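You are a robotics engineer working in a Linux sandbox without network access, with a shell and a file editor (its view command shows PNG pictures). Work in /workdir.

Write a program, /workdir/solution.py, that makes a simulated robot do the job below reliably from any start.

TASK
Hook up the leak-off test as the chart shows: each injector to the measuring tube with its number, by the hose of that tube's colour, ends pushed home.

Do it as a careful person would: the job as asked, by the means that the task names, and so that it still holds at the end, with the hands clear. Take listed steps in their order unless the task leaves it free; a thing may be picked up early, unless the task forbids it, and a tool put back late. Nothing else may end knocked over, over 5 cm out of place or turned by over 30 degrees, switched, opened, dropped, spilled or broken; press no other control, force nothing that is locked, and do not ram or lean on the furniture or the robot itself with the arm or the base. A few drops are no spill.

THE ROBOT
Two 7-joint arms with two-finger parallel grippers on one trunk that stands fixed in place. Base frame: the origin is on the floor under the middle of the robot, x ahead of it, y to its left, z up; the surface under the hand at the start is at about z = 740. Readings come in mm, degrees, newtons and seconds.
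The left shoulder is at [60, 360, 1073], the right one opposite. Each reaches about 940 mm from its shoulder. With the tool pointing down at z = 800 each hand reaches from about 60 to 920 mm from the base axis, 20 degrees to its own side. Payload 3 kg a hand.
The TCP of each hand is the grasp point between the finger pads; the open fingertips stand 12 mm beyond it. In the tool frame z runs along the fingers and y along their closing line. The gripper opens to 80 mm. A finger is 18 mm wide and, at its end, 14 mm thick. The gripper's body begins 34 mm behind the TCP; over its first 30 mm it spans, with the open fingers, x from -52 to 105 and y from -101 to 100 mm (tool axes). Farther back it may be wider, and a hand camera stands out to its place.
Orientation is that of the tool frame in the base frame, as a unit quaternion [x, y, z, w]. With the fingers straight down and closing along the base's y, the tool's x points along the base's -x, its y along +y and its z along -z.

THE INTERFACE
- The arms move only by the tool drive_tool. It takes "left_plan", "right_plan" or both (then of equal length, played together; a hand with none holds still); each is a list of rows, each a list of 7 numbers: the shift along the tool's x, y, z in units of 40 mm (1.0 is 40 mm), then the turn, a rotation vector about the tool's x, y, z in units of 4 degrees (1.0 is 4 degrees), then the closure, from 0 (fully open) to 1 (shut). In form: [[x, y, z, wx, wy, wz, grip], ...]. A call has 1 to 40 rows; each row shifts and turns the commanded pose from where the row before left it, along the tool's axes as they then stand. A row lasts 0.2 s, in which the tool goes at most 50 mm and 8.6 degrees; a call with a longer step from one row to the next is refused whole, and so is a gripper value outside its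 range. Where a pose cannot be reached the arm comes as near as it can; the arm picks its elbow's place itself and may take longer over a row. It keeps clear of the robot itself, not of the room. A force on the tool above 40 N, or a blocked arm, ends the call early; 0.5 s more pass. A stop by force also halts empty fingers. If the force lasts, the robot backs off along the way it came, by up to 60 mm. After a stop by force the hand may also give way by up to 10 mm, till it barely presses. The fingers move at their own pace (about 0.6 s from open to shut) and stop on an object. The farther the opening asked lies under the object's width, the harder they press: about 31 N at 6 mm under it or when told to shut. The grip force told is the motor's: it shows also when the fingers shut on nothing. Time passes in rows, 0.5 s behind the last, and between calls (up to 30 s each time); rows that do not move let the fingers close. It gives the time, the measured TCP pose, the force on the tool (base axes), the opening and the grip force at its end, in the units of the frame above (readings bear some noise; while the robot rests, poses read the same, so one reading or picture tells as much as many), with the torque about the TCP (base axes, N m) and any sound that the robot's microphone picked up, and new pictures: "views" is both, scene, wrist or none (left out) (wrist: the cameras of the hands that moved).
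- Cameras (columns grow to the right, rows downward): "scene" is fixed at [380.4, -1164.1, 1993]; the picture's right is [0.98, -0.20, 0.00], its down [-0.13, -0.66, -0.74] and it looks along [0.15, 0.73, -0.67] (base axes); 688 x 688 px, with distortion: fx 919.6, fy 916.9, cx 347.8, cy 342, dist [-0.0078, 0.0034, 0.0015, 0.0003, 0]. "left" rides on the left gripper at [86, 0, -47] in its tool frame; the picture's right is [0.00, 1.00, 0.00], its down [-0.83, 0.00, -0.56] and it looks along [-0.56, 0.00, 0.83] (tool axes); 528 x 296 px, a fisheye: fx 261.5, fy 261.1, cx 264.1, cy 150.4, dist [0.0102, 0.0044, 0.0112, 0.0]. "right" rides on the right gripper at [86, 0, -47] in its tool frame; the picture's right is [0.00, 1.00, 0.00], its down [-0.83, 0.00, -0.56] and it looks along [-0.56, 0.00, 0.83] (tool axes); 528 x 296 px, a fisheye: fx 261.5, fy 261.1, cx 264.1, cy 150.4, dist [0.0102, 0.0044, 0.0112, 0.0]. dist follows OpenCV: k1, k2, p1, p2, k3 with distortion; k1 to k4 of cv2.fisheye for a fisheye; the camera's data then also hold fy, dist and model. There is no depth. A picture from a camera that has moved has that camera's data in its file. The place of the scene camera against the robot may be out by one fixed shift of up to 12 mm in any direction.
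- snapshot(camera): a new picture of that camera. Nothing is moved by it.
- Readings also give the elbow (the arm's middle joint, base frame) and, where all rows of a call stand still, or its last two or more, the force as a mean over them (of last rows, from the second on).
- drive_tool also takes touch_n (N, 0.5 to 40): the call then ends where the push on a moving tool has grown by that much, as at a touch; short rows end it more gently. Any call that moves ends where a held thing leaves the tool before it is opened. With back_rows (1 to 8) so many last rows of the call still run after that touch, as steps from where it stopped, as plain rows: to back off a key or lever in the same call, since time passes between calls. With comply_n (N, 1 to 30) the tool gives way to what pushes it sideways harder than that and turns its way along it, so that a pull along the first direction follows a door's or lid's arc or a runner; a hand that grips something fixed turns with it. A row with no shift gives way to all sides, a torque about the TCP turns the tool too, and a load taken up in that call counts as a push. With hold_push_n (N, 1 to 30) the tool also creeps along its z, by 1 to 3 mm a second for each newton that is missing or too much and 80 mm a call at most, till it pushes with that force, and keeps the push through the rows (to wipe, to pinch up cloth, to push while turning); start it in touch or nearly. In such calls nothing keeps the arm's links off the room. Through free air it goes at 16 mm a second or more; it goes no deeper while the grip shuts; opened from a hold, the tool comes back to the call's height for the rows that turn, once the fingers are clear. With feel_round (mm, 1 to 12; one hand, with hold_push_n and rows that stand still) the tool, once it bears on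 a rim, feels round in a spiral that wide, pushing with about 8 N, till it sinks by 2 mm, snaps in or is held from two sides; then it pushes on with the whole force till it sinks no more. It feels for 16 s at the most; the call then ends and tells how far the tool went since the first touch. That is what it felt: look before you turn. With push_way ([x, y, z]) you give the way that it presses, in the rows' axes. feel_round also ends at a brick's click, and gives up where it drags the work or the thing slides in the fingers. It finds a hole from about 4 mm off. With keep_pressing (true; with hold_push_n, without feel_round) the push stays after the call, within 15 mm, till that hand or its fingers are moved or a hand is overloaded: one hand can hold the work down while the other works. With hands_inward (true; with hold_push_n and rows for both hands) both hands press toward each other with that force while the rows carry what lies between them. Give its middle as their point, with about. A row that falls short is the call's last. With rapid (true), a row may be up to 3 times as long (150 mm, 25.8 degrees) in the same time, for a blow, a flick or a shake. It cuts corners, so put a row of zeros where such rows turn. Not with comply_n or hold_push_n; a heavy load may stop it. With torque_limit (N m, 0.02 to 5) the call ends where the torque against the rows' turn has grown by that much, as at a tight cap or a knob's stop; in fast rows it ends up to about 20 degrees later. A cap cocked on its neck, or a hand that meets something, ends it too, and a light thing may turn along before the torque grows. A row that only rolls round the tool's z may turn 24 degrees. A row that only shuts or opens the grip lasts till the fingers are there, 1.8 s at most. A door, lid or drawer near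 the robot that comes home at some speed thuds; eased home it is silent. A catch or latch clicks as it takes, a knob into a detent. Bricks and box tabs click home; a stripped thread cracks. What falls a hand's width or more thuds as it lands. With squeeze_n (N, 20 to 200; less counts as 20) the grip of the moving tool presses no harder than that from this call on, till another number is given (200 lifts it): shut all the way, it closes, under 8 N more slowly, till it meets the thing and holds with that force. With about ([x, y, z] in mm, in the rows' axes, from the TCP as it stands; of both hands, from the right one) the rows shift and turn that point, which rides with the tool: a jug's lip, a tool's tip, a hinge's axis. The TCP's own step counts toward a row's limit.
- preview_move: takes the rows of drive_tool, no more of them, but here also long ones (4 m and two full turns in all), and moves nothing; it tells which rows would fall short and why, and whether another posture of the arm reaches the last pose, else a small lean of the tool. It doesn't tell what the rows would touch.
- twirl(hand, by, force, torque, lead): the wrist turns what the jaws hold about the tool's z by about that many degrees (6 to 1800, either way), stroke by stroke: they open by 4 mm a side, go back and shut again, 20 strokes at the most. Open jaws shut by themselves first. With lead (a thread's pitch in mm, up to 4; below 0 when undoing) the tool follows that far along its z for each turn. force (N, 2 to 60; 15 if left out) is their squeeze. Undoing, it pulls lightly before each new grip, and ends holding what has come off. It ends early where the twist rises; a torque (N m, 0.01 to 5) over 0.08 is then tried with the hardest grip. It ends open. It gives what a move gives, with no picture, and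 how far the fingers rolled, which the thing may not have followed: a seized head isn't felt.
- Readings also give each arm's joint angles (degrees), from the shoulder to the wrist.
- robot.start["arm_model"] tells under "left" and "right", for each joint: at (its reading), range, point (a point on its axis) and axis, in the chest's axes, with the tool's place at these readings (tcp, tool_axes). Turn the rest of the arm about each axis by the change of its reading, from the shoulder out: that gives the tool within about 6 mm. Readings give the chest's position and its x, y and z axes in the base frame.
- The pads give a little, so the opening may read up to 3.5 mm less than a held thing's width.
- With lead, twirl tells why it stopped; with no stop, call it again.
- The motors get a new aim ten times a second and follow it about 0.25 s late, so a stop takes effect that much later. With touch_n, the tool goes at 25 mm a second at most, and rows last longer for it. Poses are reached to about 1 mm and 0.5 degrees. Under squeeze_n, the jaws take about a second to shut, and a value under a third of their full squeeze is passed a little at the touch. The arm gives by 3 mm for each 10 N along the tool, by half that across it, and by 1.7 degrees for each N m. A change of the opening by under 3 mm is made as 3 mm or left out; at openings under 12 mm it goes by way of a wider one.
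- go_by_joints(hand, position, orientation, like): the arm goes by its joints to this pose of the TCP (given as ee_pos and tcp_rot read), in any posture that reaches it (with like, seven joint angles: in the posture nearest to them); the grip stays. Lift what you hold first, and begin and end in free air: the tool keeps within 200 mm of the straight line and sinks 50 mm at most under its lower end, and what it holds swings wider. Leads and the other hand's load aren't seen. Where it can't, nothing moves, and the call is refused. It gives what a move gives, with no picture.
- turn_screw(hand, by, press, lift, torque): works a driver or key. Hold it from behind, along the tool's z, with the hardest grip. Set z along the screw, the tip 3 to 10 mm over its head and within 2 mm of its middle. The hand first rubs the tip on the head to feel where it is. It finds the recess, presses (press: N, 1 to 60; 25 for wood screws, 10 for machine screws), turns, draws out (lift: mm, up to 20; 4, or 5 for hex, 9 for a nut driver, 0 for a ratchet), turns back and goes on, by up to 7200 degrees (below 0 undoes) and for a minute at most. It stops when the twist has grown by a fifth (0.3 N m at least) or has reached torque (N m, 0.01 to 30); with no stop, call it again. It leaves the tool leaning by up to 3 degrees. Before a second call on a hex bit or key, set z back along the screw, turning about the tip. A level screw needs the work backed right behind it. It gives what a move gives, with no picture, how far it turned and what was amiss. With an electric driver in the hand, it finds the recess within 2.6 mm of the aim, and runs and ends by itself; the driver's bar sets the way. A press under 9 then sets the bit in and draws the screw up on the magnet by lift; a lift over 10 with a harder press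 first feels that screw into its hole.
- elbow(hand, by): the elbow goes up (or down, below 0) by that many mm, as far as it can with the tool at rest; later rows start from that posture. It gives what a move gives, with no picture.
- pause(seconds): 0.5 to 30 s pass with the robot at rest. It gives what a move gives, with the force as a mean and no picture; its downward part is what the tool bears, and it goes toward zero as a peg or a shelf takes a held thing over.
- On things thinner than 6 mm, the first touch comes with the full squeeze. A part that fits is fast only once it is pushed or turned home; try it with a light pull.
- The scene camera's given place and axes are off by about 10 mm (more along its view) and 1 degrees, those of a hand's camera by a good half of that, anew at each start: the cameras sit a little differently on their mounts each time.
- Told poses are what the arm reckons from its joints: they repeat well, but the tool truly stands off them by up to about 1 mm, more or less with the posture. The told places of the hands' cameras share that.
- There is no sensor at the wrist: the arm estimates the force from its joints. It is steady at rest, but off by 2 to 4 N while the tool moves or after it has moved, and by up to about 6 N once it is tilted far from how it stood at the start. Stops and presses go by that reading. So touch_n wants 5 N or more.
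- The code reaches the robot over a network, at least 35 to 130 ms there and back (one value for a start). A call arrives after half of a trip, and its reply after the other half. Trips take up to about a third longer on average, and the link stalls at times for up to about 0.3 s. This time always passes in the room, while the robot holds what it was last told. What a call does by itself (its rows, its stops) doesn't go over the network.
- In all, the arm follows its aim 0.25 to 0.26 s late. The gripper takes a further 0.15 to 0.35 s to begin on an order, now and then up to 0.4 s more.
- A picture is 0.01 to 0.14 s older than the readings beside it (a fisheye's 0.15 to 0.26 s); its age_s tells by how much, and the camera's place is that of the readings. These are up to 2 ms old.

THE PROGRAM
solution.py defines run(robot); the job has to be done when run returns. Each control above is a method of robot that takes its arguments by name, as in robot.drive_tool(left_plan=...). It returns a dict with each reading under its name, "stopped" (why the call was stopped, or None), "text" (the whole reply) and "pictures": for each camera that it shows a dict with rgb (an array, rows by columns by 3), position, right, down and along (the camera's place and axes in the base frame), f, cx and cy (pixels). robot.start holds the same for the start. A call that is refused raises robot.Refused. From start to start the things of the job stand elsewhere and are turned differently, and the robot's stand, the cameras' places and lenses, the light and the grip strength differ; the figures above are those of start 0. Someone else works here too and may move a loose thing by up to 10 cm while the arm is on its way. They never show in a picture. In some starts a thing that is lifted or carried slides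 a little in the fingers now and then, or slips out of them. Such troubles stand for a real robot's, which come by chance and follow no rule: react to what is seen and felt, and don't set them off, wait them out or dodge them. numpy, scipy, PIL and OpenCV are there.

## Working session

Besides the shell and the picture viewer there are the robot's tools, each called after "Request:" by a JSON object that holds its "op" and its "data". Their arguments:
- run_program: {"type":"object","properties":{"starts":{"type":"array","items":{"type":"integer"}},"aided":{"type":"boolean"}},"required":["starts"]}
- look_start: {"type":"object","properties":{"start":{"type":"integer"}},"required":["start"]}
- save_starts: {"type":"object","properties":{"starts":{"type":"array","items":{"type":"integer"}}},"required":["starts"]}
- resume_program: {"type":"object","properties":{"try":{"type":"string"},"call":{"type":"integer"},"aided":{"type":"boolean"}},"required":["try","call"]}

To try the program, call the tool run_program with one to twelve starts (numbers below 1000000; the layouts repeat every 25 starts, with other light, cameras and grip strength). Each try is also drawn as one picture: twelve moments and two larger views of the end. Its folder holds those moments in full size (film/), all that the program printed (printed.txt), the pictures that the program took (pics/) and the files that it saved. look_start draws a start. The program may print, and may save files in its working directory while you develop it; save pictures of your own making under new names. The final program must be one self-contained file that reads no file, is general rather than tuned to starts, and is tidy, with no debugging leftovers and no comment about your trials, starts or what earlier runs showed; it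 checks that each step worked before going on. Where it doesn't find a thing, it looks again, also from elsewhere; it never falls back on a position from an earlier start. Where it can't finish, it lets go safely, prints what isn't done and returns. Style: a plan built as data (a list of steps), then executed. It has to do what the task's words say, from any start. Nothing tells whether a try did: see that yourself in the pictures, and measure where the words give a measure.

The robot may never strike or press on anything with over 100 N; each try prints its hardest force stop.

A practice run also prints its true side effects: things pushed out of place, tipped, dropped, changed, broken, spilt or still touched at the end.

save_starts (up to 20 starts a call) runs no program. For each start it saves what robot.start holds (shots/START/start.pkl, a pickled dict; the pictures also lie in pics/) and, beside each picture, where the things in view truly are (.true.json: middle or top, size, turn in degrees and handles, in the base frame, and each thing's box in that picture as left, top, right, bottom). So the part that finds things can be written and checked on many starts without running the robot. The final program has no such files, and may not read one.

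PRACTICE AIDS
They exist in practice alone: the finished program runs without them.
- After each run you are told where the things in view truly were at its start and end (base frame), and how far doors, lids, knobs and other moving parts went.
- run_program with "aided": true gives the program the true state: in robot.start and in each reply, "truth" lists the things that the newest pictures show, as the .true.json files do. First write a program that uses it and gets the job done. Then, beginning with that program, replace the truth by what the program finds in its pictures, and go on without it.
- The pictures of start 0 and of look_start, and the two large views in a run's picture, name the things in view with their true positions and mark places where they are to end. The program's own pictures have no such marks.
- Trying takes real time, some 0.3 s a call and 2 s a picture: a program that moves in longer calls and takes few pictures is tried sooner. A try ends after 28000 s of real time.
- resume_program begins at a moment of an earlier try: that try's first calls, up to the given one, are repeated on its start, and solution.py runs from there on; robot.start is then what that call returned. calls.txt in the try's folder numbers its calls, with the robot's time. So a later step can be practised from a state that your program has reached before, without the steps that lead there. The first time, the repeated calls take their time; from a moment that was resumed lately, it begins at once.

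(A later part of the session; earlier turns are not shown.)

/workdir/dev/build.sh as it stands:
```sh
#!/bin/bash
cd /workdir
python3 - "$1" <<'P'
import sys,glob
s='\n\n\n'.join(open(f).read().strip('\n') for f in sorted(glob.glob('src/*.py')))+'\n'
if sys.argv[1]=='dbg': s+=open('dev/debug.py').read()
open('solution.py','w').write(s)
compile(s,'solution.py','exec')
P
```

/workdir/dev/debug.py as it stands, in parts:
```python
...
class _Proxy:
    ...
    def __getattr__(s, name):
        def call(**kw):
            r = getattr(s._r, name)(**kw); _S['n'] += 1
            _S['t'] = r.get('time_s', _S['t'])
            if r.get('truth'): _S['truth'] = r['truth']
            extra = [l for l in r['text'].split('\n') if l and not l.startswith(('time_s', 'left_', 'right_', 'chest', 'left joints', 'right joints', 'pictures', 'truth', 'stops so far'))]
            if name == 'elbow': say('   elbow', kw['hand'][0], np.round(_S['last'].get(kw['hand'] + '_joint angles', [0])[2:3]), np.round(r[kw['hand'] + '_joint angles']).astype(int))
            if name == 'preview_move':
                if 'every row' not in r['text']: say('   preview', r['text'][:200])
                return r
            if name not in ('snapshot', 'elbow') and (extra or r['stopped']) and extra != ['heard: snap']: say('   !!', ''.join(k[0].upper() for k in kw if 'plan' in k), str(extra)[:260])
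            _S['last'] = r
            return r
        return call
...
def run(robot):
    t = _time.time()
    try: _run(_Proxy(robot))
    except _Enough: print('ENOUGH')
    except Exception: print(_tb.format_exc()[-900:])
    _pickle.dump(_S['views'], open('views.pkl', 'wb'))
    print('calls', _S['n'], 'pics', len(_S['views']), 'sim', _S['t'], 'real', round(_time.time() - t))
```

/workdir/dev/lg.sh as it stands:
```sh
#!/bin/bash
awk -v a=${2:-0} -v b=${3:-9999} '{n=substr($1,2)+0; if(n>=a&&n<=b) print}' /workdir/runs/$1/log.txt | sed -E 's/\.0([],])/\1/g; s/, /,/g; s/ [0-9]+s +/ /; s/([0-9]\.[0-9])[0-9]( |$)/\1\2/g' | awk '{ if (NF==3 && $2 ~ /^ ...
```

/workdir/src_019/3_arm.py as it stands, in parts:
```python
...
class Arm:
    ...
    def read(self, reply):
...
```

Request:
{"op": "run_program", "data": {"starts": [0,3,9,13,16,22], "aided": true}}

```text
start 0: the program ran to its end; ended at 110 s after 71 calls; force stops 0; side effects: lo hose red b is still touched; lo hose red is still touched; picture: runs/019_start0/film.png
truly, at the start (base frame, mm): red hose middle [492.0, -168.0, 743.0]; red hose end middle [493.0, -17.0, 747.0], turned 10.0 degrees; red hose end middle [543.0, -26.0, 747.0], turned 162.0 degrees; blue hose middle [663.0, 346.0, 743.0]; blue hose end middle [614.0, 203.0, 747.0], turned 8.0 degrees; blue hose end middle [663.0, 195.0, 747.0], turned 107.0 degrees; yellow hose middle [600.0, 170.0, 743.0]; yellow hose end middle [594.0, 43.0, 747.0], turned 18.0 degrees; yellow hose end middle [639.0, 22.0, 747.0], turned 151.0 degrees; green hose middle [692.0, -234.0, 743.0]; green hose end middle [637.0, -97.0, 747.0], turned -167.0 degrees; green hose end middle [684.0, -81.0, 747.0], turned 24.0 degrees
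truly, at the end (base frame, mm): red hose middle [599.0, -46.0, 1290.0]; red hose end middle [598.0, -54.0, 1090.0], turned -10.0 degrees; red hose end middle [610.0, 14.0, 1212.0], turned -11.0 degrees; blue hose middle [663.0, 346.0, 743.0]; blue hose end middle [614.0, 203.0, 747.0], turned 8.0 degrees; blue hose end middle [663.0, 195.0, 747.0], turned 107.0 degrees; yellow hose middle [600.0, 170.0, 743.0]; yellow hose end middle [594.0, 43.0, 747.0], turned 18.0 degrees; yellow hose end middle [639.0, 22.0, 747.0], turned 151.0 degrees; green hose middle [692.0, -234.0, 743.0]; green hose end middle [637.0, -97.0, 747.0], turned -167.0 degrees; green hose end middle [684.0, -81.0, 747.0], turned 24.0 degrees
^^^^^^^^^^^^^^^^^^^^^^^^^^^^^^^^^^^
  File "solution.py", line 1128, in _take2
    _take(self, taker, holder, colour); say('   took', taker, taker.pose, np.round(_S['last'][taker.hand + '_joint angles']).astype(int))
    ~~~~~^^^^^^^^^^^^^^^^^^^^^^^^^^^^^
  File "solution.py", line 1116, in g
    try: r = f(self, *a, **k)
             ~^^^^^^^^^^^^^^^
  File "solution.py", line 888, in take
    self.gauge(taker, self.look(taker))
    ~~~~~~~~~~^^^^^^^^^^^^^^^^^^^^^^^^^
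  File "solution.py", line 1142, in _gauge2
    *(['true', B @ ((np.array(t['centre']) - arm.position) @ arm.axes - GRIP.centre), 'tilt', t['tilt']] if t else []), 'grip', _S['last'][arm.hand + '_grasp_force'], float(arm.opening))
                                                                                                                                ~~~~~~~~~~^^^^^^^^^^^^^^^^^^^^^^^^^^^
KeyError: 'left_grasp_force'

calls 71 pics 28 sim 109.4 real 147

start 3: the program ran to its end; ended at 107 s after 69 calls; force stops 0; side effects: lo hose red b is still touched; lo hose red is still touched; picture: runs/019_start3/film.png
truly, at the start (base frame, mm): red hose middle [550.0, -240.0, 743.0]; red hose end middle [561.0, -89.0, 747.0], turned 6.0 degrees; red hose end middle [610.0, -101.0, 747.0], turned 158.0 degrees; blue hose middle [713.0, 69.0, 743.0]; blue hose end middle [681.0, -70.0, 747.0], turned 148.0 degrees; blue hose end middle [729.0, -86.0, 747.0], turned 142.0 degrees; yellow hose middle [502.0, 200.0, 733.0]; yellow hose end middle [554.0, 58.0, 747.0], turned -146.0 degrees; yellow hose end middle [597.0, 85.0, 747.0], turned -148.0 degrees; green hose middle [656.0, -329.0, 743.0]; green hose end middle [678.0, -180.0, 747.0], turned 152.0 degrees; green hose end middle [725.0, -195.0, 747.0], turned -10.0 degrees
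truly, at the end (base frame, mm): red hose middle [617.0, -49.0, 1290.0]; red hose end middle [615.0, -57.0, 1087.0], turned -10.0 degrees; red hose end middle [628.0, 14.0, 1219.0], turned -10.0 degrees; blue hose middle [713.0, 69.0, 743.0]; blue hose end middle [681.0, -70.0, 747.0], turned 148.0 degrees; blue hose end middle [729.0, -86.0, 747.0], turned 142.0 degrees; yellow hose middle [502.0, 200.0, 733.0]; yellow hose end middle [554.0, 58.0, 747.0], turned -146.0 degrees; yellow hose end middle [597.0, 85.0, 747.0], turned -148.0 degrees; green hose middle [656.0, -329.0, 743.0]; green hose end middle [678.0, -180.0, 747.0], turned 152.0 degrees; green hose end middle [725.0, -195.0, 747.0], turned -10.0 degrees
^^^^^^^^^^^^^^^^^^^^^^^^^^^^^^^^^^^
  File "solution.py", line 1128, in _take2
    _take(self, taker, holder, colour); say('   took', taker, taker.pose, np.round(_S['last'][taker.hand + '_joint angles']).astype(int))
    ~~~~~^^^^^^^^^^^^^^^^^^^^^^^^^^^^^
  File "solution.py", line 1116, in g
    try: r = f(self, *a, **k)
             ~^^^^^^^^^^^^^^^
  File "solution.py", line 888, in take
    self.gauge(taker, self.look(taker))
    ~~~~~~~~~~^^^^^^^^^^^^^^^^^^^^^^^^^
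  File "solution.py", line 1142, in _gauge2
    *(['true', B @ ((np.array(t['centre']) - arm.position) @ arm.axes - GRIP.centre), 'tilt', t['tilt']] if t else []), 'grip', _S['last'][arm.hand + '_grasp_force'], float(arm.opening))
                                                                                                                                ~~~~~~~~~~^^^^^^^^^^^^^^^^^^^^^^^^^^^
KeyError: 'left_grasp_force'

calls 69 pics 27 sim 106.4 real 142

start 9: the program ran to its end; ended at 104 s after 72 calls; force stops 0; side effects: lo hose red b is still touched; lo hose red is still touched; picture: runs/019_start9/film.png
truly, at the start (base frame, mm): red hose middle [526.0, -57.0, 744.0]; red hose end middle [507.0, 95.0, 747.0], turned 0.0 degrees; red hose end middle [556.0, 88.0, 747.0], turned -4.0 degrees; blue hose middle [625.0, 406.0, 743.0]; blue hose end middle [584.0, 261.0, 747.0], turned 161.0 degrees; blue hose end middle [633.0, 255.0, 747.0], turned 92.0 degrees; yellow hose middle [459.0, 315.0, 736.0]; yellow hose end middle [487.0, 166.0, 747.0], turned -157.0 degrees; yellow hose end middle [534.0, 185.0, 747.0], turned -157.0 degrees; green hose middle [594.0, -98.0, 744.0]; green hose end middle [615.0, 49.0, 747.0], turned 161.0 degrees; green hose end middle [665.0, 38.0, 747.0], turned 148.0 degrees
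truly, at the end (base frame, mm): red hose middle [595.0, -66.0, 1284.0]; red hose end middle [609.0, 18.0, 1254.0], turned 171.0 degrees; red hose end middle [596.0, -76.0, 1062.0], turned 170.0 degrees; blue hose middle [625.0, 406.0, 743.0]; blue hose end middle [584.0, 261.0, 747.0], turned 161.0 degrees; blue hose end middle [633.0, 255.0, 747.0], turned 92.0 degrees; yellow hose middle [459.0, 315.0, 736.0]; yellow hose end middle [487.0, 166.0, 747.0], turned -157.0 degrees; yellow hose end middle [534.0, 185.0, 747.0], turned -157.0 degrees; green hose middle [557.0, -80.0, 743.0]; green hose end middle [592.0, 64.0, 747.0], turned -27.0 degrees; green hose end middle [664.0, 37.0, 747.0], turned -14.0 degrees
^^^^^^^^^^^^^^^^^^^^^^^^^^^^^^^^^^^
  File "solution.py", line 1128, in _take2
    _take(self, taker, holder, colour); say('   took', taker, taker.pose, np.round(_S['last'][taker.hand + '_joint angles']).astype(int))
    ~~~~~^^^^^^^^^^^^^^^^^^^^^^^^^^^^^
  File "solution.py", line 1116, in g
    try: r = f(self, *a, **k)
             ~^^^^^^^^^^^^^^^
  File "solution.py", line 888, in take
    self.gauge(taker, self.look(taker))
    ~~~~~~~~~~^^^^^^^^^^^^^^^^^^^^^^^^^
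  File "solution.py", line 1142, in _gauge2
    *(['true', B @ ((np.array(t['centre']) - arm.position) @ arm.axes - GRIP.centre), 'tilt', t['tilt']] if t else []), 'grip', _S['last'][arm.hand + '_grasp_force'], float(arm.opening))
                                                                                                                                ~~~~~~~~~~^^^^^^^^^^^^^^^^^^^^^^^^^^^
KeyError: 'left_grasp_force'

calls 72 pics 28 sim 103.7 real 149

start 13: the program ran to its end; ended at 108 s after 72 calls; force stops 0; side effects: lo hose red a is still touched; lo hose red is still touched; picture: runs/019_start13/film.png
truly, at the start (base frame, mm): red hose middle [635.0, -132.0, 744.0]; red hose end middle [672.0, -26.0, 747.0], turned 57.0 degrees; red hose end middle [721.0, -15.0, 747.0], turned -174.0 degrees; blue hose middle [715.0, 300.0, 746.0]; blue hose end middle [678.0, 164.0, 747.0], turned 30.0 degrees; blue hose end middle [725.0, 147.0, 747.0], turned 155.0 degrees; yellow hose middle [655.0, 264.0, 743.0]; yellow hose end middle [559.0, 147.0, 747.0], turned 107.0 degrees; yellow hose end middle [602.0, 122.0, 747.0], turned 144.0 degrees; green hose middle [504.0, -221.0, 738.0]; green hose end middle [556.0, -79.0, 747.0], turned -31.0 degrees; green hose end middle [601.0, -107.0, 747.0], turned -28.0 degrees
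truly, at the end (base frame, mm): red hose middle [612.0, -82.0, 1279.0]; red hose end middle [610.0, -97.0, 1060.0], turned -9.0 degrees; red hose end middle [629.0, 12.0, 1292.0], turned -9.0 degrees; blue hose middle [715.0, 300.0, 746.0]; blue hose end middle [678.0, 164.0, 747.0], turned 30.0 degrees; blue hose end middle [725.0, 147.0, 747.0], turned 155.0 degrees; yellow hose middle [655.0, 264.0, 743.0]; yellow hose end middle [559.0, 147.0, 747.0], turned 107.0 degrees; yellow hose end middle [602.0, 122.0, 747.0], turned 144.0 degrees; green hose middle [504.0, -223.0, 736.0]; green hose end middle [556.0, -79.0, 747.0], turned -32.0 degrees; green hose end middle [614.0, -120.0, 747.0], turned -39.0 degrees; hose chart middle [989.0, -104.0, 873.0], turned -100.0 degrees
^^^^^^^^^^^^^^^^^^^^^^^^^^^^^^^^^^^
  File "solution.py", line 1128, in _take2
    _take(self, taker, holder, colour); say('   took', taker, taker.pose, np.round(_S['last'][taker.hand + '_joint angles']).astype(int))
    ~~~~~^^^^^^^^^^^^^^^^^^^^^^^^^^^^^
  File "solution.py", line 1116, in g
    try: r = f(self, *a, **k)
             ~^^^^^^^^^^^^^^^
  File "solution.py", line 888, in take
    self.gauge(taker, self.look(taker))
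    ~~~~~~~~~~^^^^^^^^^^^^^^^^^^^^^^^^^
  File "solution.py", line 1142, in _gauge2
    *(['true', B @ ((np.array(t['centre']) - arm.position) @ arm.axes - GRIP.centre), 'tilt', t['tilt']] if t else []), 'grip', _S['last'][arm.hand + '_grasp_force'], float(arm.opening))
                                                                                                                                ~~~~~~~~~~^^^^^^^^^^^^^^^^^^^^^^^^^^^
KeyError: 'left_grasp_force'

calls 72 pics 28 sim 108.3 real 149

start 16: the program ran to its end; ended at 108 s after 72 calls; force stops 0; side effects: lo hose red b is still touched; lo hose red is still touched; picture: runs/019_start16/film.png
truly, at the start (base frame, mm): red hose middle [622.0, -185.0, 744.0]; red hose end middle [508.0, -88.0, 747.0], turned 22.0 degrees; red hose end middle [550.0, -50.0, 747.0], turned -144.0 degrees; blue hose middle [649.0, 293.0, 743.0]; blue hose end middle [597.0, 152.0, 747.0], turned 157.0 degrees; blue hose end middle [646.0, 142.0, 747.0], turned 88.0 degrees; yellow hose middle [443.0, 187.0, 728.0]; yellow hose end middle [497.0, 47.0, 747.0], turned -146.0 degrees; yellow hose end middle [538.0, 76.0, 747.0], turned -146.0 degrees; green hose middle [585.0, -233.0, 745.0]; green hose end middle [619.0, -83.0, 747.0], turned -37.0 degrees; green hose end middle [692.0, -121.0, 748.0], turned -120.0 degrees
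truly, at the end (base frame, mm): red hose middle [593.0, -83.0, 1271.0]; red hose end middle [603.0, 20.0, 1298.0], turned -158.0 degrees; red hose end middle [602.0, -91.0, 1029.0], turned 158.0 degrees; blue hose middle [649.0, 293.0, 743.0]; blue hose end middle [597.0, 152.0, 747.0], turned 157.0 degrees; blue hose end middle [646.0, 142.0, 747.0], turned 88.0 degrees; yellow hose middle [443.0, 187.0, 728.0]; yellow hose end middle [497.0, 47.0, 747.0], turned -146.0 degrees; yellow hose end middle [538.0, 76.0, 747.0], turned -146.0 degrees; green hose middle [542.0, -272.0, 743.0]; green hose end middle [611.0, -103.0, 747.0], turned 134.0 degrees; green hose end middle [714.0, -333.0, 747.0], turned -92.0 degrees; hose chart middle [948.0, 31.0, 873.0], turned -101.0 degrees
^^^^^^^^^^^^^^^^^^^^^^^^^^^^^^^^^^^
  File "solution.py", line 1128, in _take2
    _take(self, taker, holder, colour); say('   took', taker, taker.pose, np.round(_S['last'][taker.hand + '_joint angles']).astype(int))
    ~~~~~^^^^^^^^^^^^^^^^^^^^^^^^^^^^^
  File "solution.py", line 1116, in g
    try: r = f(self, *a, **k)
             ~^^^^^^^^^^^^^^^
  File "solution.py", line 888, in take
    self.gauge(taker, self.look(taker))
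    ~~~~~~~~~~^^^^^^^^^^^^^^^^^^^^^^^^^
  File "solution.py", line 1142, in _gauge2
    *(['true', B @ ((np.array(t['centre']) - arm.position) @ arm.axes - GRIP.centre), 'tilt', t['tilt']] if t else []), 'grip', _S['last'][arm.hand + '_grasp_force'], float(arm.opening))
                                                                                                                                ~~~~~~~~~~^^^^^^^^^^^^^^^^^^^^^^^^^^^
KeyError: 'left_grasp_force'

calls 72 pics 28 sim 107.8 real 142

start 22: the program ran to its end; ended at 108 s after 72 calls; force stops 0; side effects: lo hose red b is still touched; lo hose red is still touched; picture: runs/019_start22/film.png
truly, at the start (base frame, mm): red hose middle [621.0, -33.0, 743.0]; red hose end middle [567.0, 108.0, 747.0], turned 32.0 degrees; red hose end middle [616.0, 118.0, 747.0], turned -177.0 degrees; blue hose middle [628.0, 395.0, 745.0]; blue hose end middle [687.0, 258.0, 747.0], turned -149.0 degrees; blue hose end middle [717.0, 274.0, 747.0], turned -147.0 degrees; yellow hose middle [622.0, 410.0, 745.0]; yellow hose end middle [553.0, 274.0, 747.0], turned -18.0 degrees; yellow hose end middle [593.0, 264.0, 747.0], turned 178.0 degrees; green hose middle [749.0, -107.0, 743.0]; green hose end middle [692.0, 19.0, 747.0], turned -152.0 degrees; green hose end middle [734.0, 47.0, 747.0], turned 39.0 degrees
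truly, at the end (base frame, mm): red hose middle [613.0, -85.0, 1267.0]; red hose end middle [631.0, 19.0, 1297.0], turned 173.0 degrees; red hose end middle [613.0, -92.0, 1024.0], turned 169.0 degrees; blue hose middle [628.0, 395.0, 745.0]; blue hose end middle [687.0, 258.0, 747.0], turned -149.0 degrees; blue hose end middle [717.0, 274.0, 747.0], turned -147.0 degrees; yellow hose middle [622.0, 410.0, 745.0]; green hose middle [749.0, -107.0, 743.0]; green hose end middle [692.0, 19.0, 747.0], turned -152.0 degrees
^^^^^^^^^^^^^^^^^^^^^^^^^^^^^^^^^^^
  File "solution.py", line 1128, in _take2
    _take(self, taker, holder, colour); say('   took', taker, taker.pose, np.round(_S['last'][taker.hand + '_joint angles']).astype(int))
    ~~~~~^^^^^^^^^^^^^^^^^^^^^^^^^^^^^
  File "solution.py", line 1116, in g
    try: r = f(self, *a, **k)
             ~^^^^^^^^^^^^^^^
  File "solution.py", line 888, in take
    self.gauge(taker, self.look(taker))
    ~~~~~~~~~~^^^^^^^^^^^^^^^^^^^^^^^^^
  File "solution.py", line 1142, in _gauge2
    *(['true', B @ ((np.array(t['centre']) - arm.position) @ arm.axes - GRIP.centre), 'tilt', t['tilt']] if t else []), 'grip', _S['last'][arm.hand + '_grasp_force'], float(arm.opening))
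                                                                                                                                ~~~~~~~~~~^^^^^^^^^^^^^^^^^^^^^^^^^^^
KeyError: 'left_grasp_force'

calls 72 pics 28 sim 107.7 real 151
```

```bash
cd /workdir && python3 - <<'E'
s=open('dev/debug.py').read()
s=s.replace("            _S['last'] = r\n","            _S['last'] = {**_S.get('last', {}), **r}\n")
s=s.replace("print(_tb.format_exc()[-900:])","print(_tb.format_exc()[-400:])")
open('dev/debug.py','w').write(s)
E
for s in 0 13 16; do dev/lg.sh 019_start$s 30 999 210; done; dev/build.sh dbg
```

```text
#32 kit [[[744.3,-130.2,875] 0.12] [[750.1,144.5,865.2] 0.09]] [[1.7,-1.5,-9.1,0.3,0.7,0.2] [2.3,-4.6,-8.2,0.4,0.2,0.6]] [green yellow blue red]
#32 pick red
#35 -> best_hold [-53.2 R P([504,-253,753] 75 0 0) Pc(z742 s0.9 c-0.00)]
#42 -> best_hold [-52.9 R P([503,-254,753] 75 0 0) Pc(z742 s1.0 c0.00)]
#47 shut R P([503,-254,753] 75 0 0) z 753.5 F [-0.5,1.3,1.8] o 3.8
#56 ends [v52 v54 v56] [[[598,-53,1092] 1.00] [[611,15,1213] 1.00]] true [[[598,-54,1091] 2] [[611,14,1212] 5]]
#65 ends [v59 v61 v63 v65] [End(r [610.4,14.4,1211.3] [9,-15,-98] s0.98)] true [[[598,-54,1090] 2] [[611,14,1211] 5]]
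#32 kit [[[793.6,-180.1,874.5] -0.02] [[799.8,94.6,865.2] -0.12]] [[2.5,4.3,-8.6,0.3,0.2,-0.2] [2.2,-4.8,-3,-0.5,-0.1,-0.7]] [green yellow blue red]
#32 pick red
#35 -> best_hold [-44.5 R P([663,-164,753] 45 0 0) Pc(z742 s0.9 c0.00)]
#42 -> best_hold [-43.1 R P([668,-159,753] 45 0 0) Pc(z742 s1.0 c-0.00)]
#47 shut R P([668,-160,752] 45 0 0) z 752.9 F [-0.2,-0.5,0.7] o 2.9
#56 ends [v52 v54 v56] [[[608,-101,1060] 1.00]] true [[[609,-97,1060] 44] [[629,13,1294] 6]]
#65 ends [v59 v61 v63 v65] [End(r [609.6,-100.5,1058.7] [-8,-71,-70] s0.93)] true [[[613,-98,1060] 45] [[658,-19,1293] 27]]
#66 elbow l [] [14,31,19,71,12,80,-93]
#32 kit [[[742.8,-179.7,874.2] -0.13] [[749.3,95,864.8] -0.07]] [[-1.5,4.1,1.7,0.4,0.3,0.4] [9.1,2.4,3,0.2,-0.5,-0.7]] [green yellow blue red]
#32 pick red
#35 -> best_hold [-43.4 R P([598,-211,753] 128 0 0) Pc(z742 s0.9 c0.00)]
#42 -> best_hold [-42.9 R P([596,-213,753] 128 0 0) Pc(z742 s1.0 c0.00)]
#47 shut R P([596,-214,753] 128 0 0) z 752.7 F [-1,-0.8,0.3] o 3.3
#48 !! R ['heard: thud']
#56 ends [v52 v54 v56] [[[600,-97,1025] 1.00]] true [[[601,-92,1029] 2]]
#65 ends [v59 v61 v63 v65] [End(r [602,-94.3,1026.2] [1,-12,-99] s1.00)] true [[[631,10,1298] 16] [[604,-93,1029] 3]]
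#66 elbow l [] [9,30,25,80,10,73,-94]
```

```bash
cd /workdir && ls && wc -l src/*.py && cat dev/build.sh dev/lg.sh
```

```text
dev
pics
runs
shots
solution.py
src
src_019
src_old
src_v3
start0
v
  151 src/1_base.py
  294 src/2_see.py
  209 src/3_arm.py
  414 src/4_job.py
 1068 total
#!/bin/bash
cd /workdir
python3 - "$1" <<'P'
import sys,glob
s='\n\n\n'.join(open(f).read().strip('\n') for f in sorted(glob.glob('src/*.py')))+'\n'
if sys.argv[1]=='dbg': s+=open('dev/debug.py').read()
open('solution.py','w').write(s)
compile(s,'solution.py','exec')
P
#!/bin/bash
awk -v a=${2:-0} -v b=${3:-9999} '{n=substr($1,2)+0; if(n>=a&&n<=b) print}' /workdir/runs/$1/log.txt | sed -E 's/\.0([],])/\1/g; s/, /,/g; s/ [0-9]+s +/ /; s/([0-9]\.[0-9])[0-9]( |$)/\1\2/g' | awk '{ if (NF==3 && $2 ~ /^-?[0-9.]+$/) printf "(%s,%s)", $2, $3; else print }' | cut -c1-${4:-200}
```

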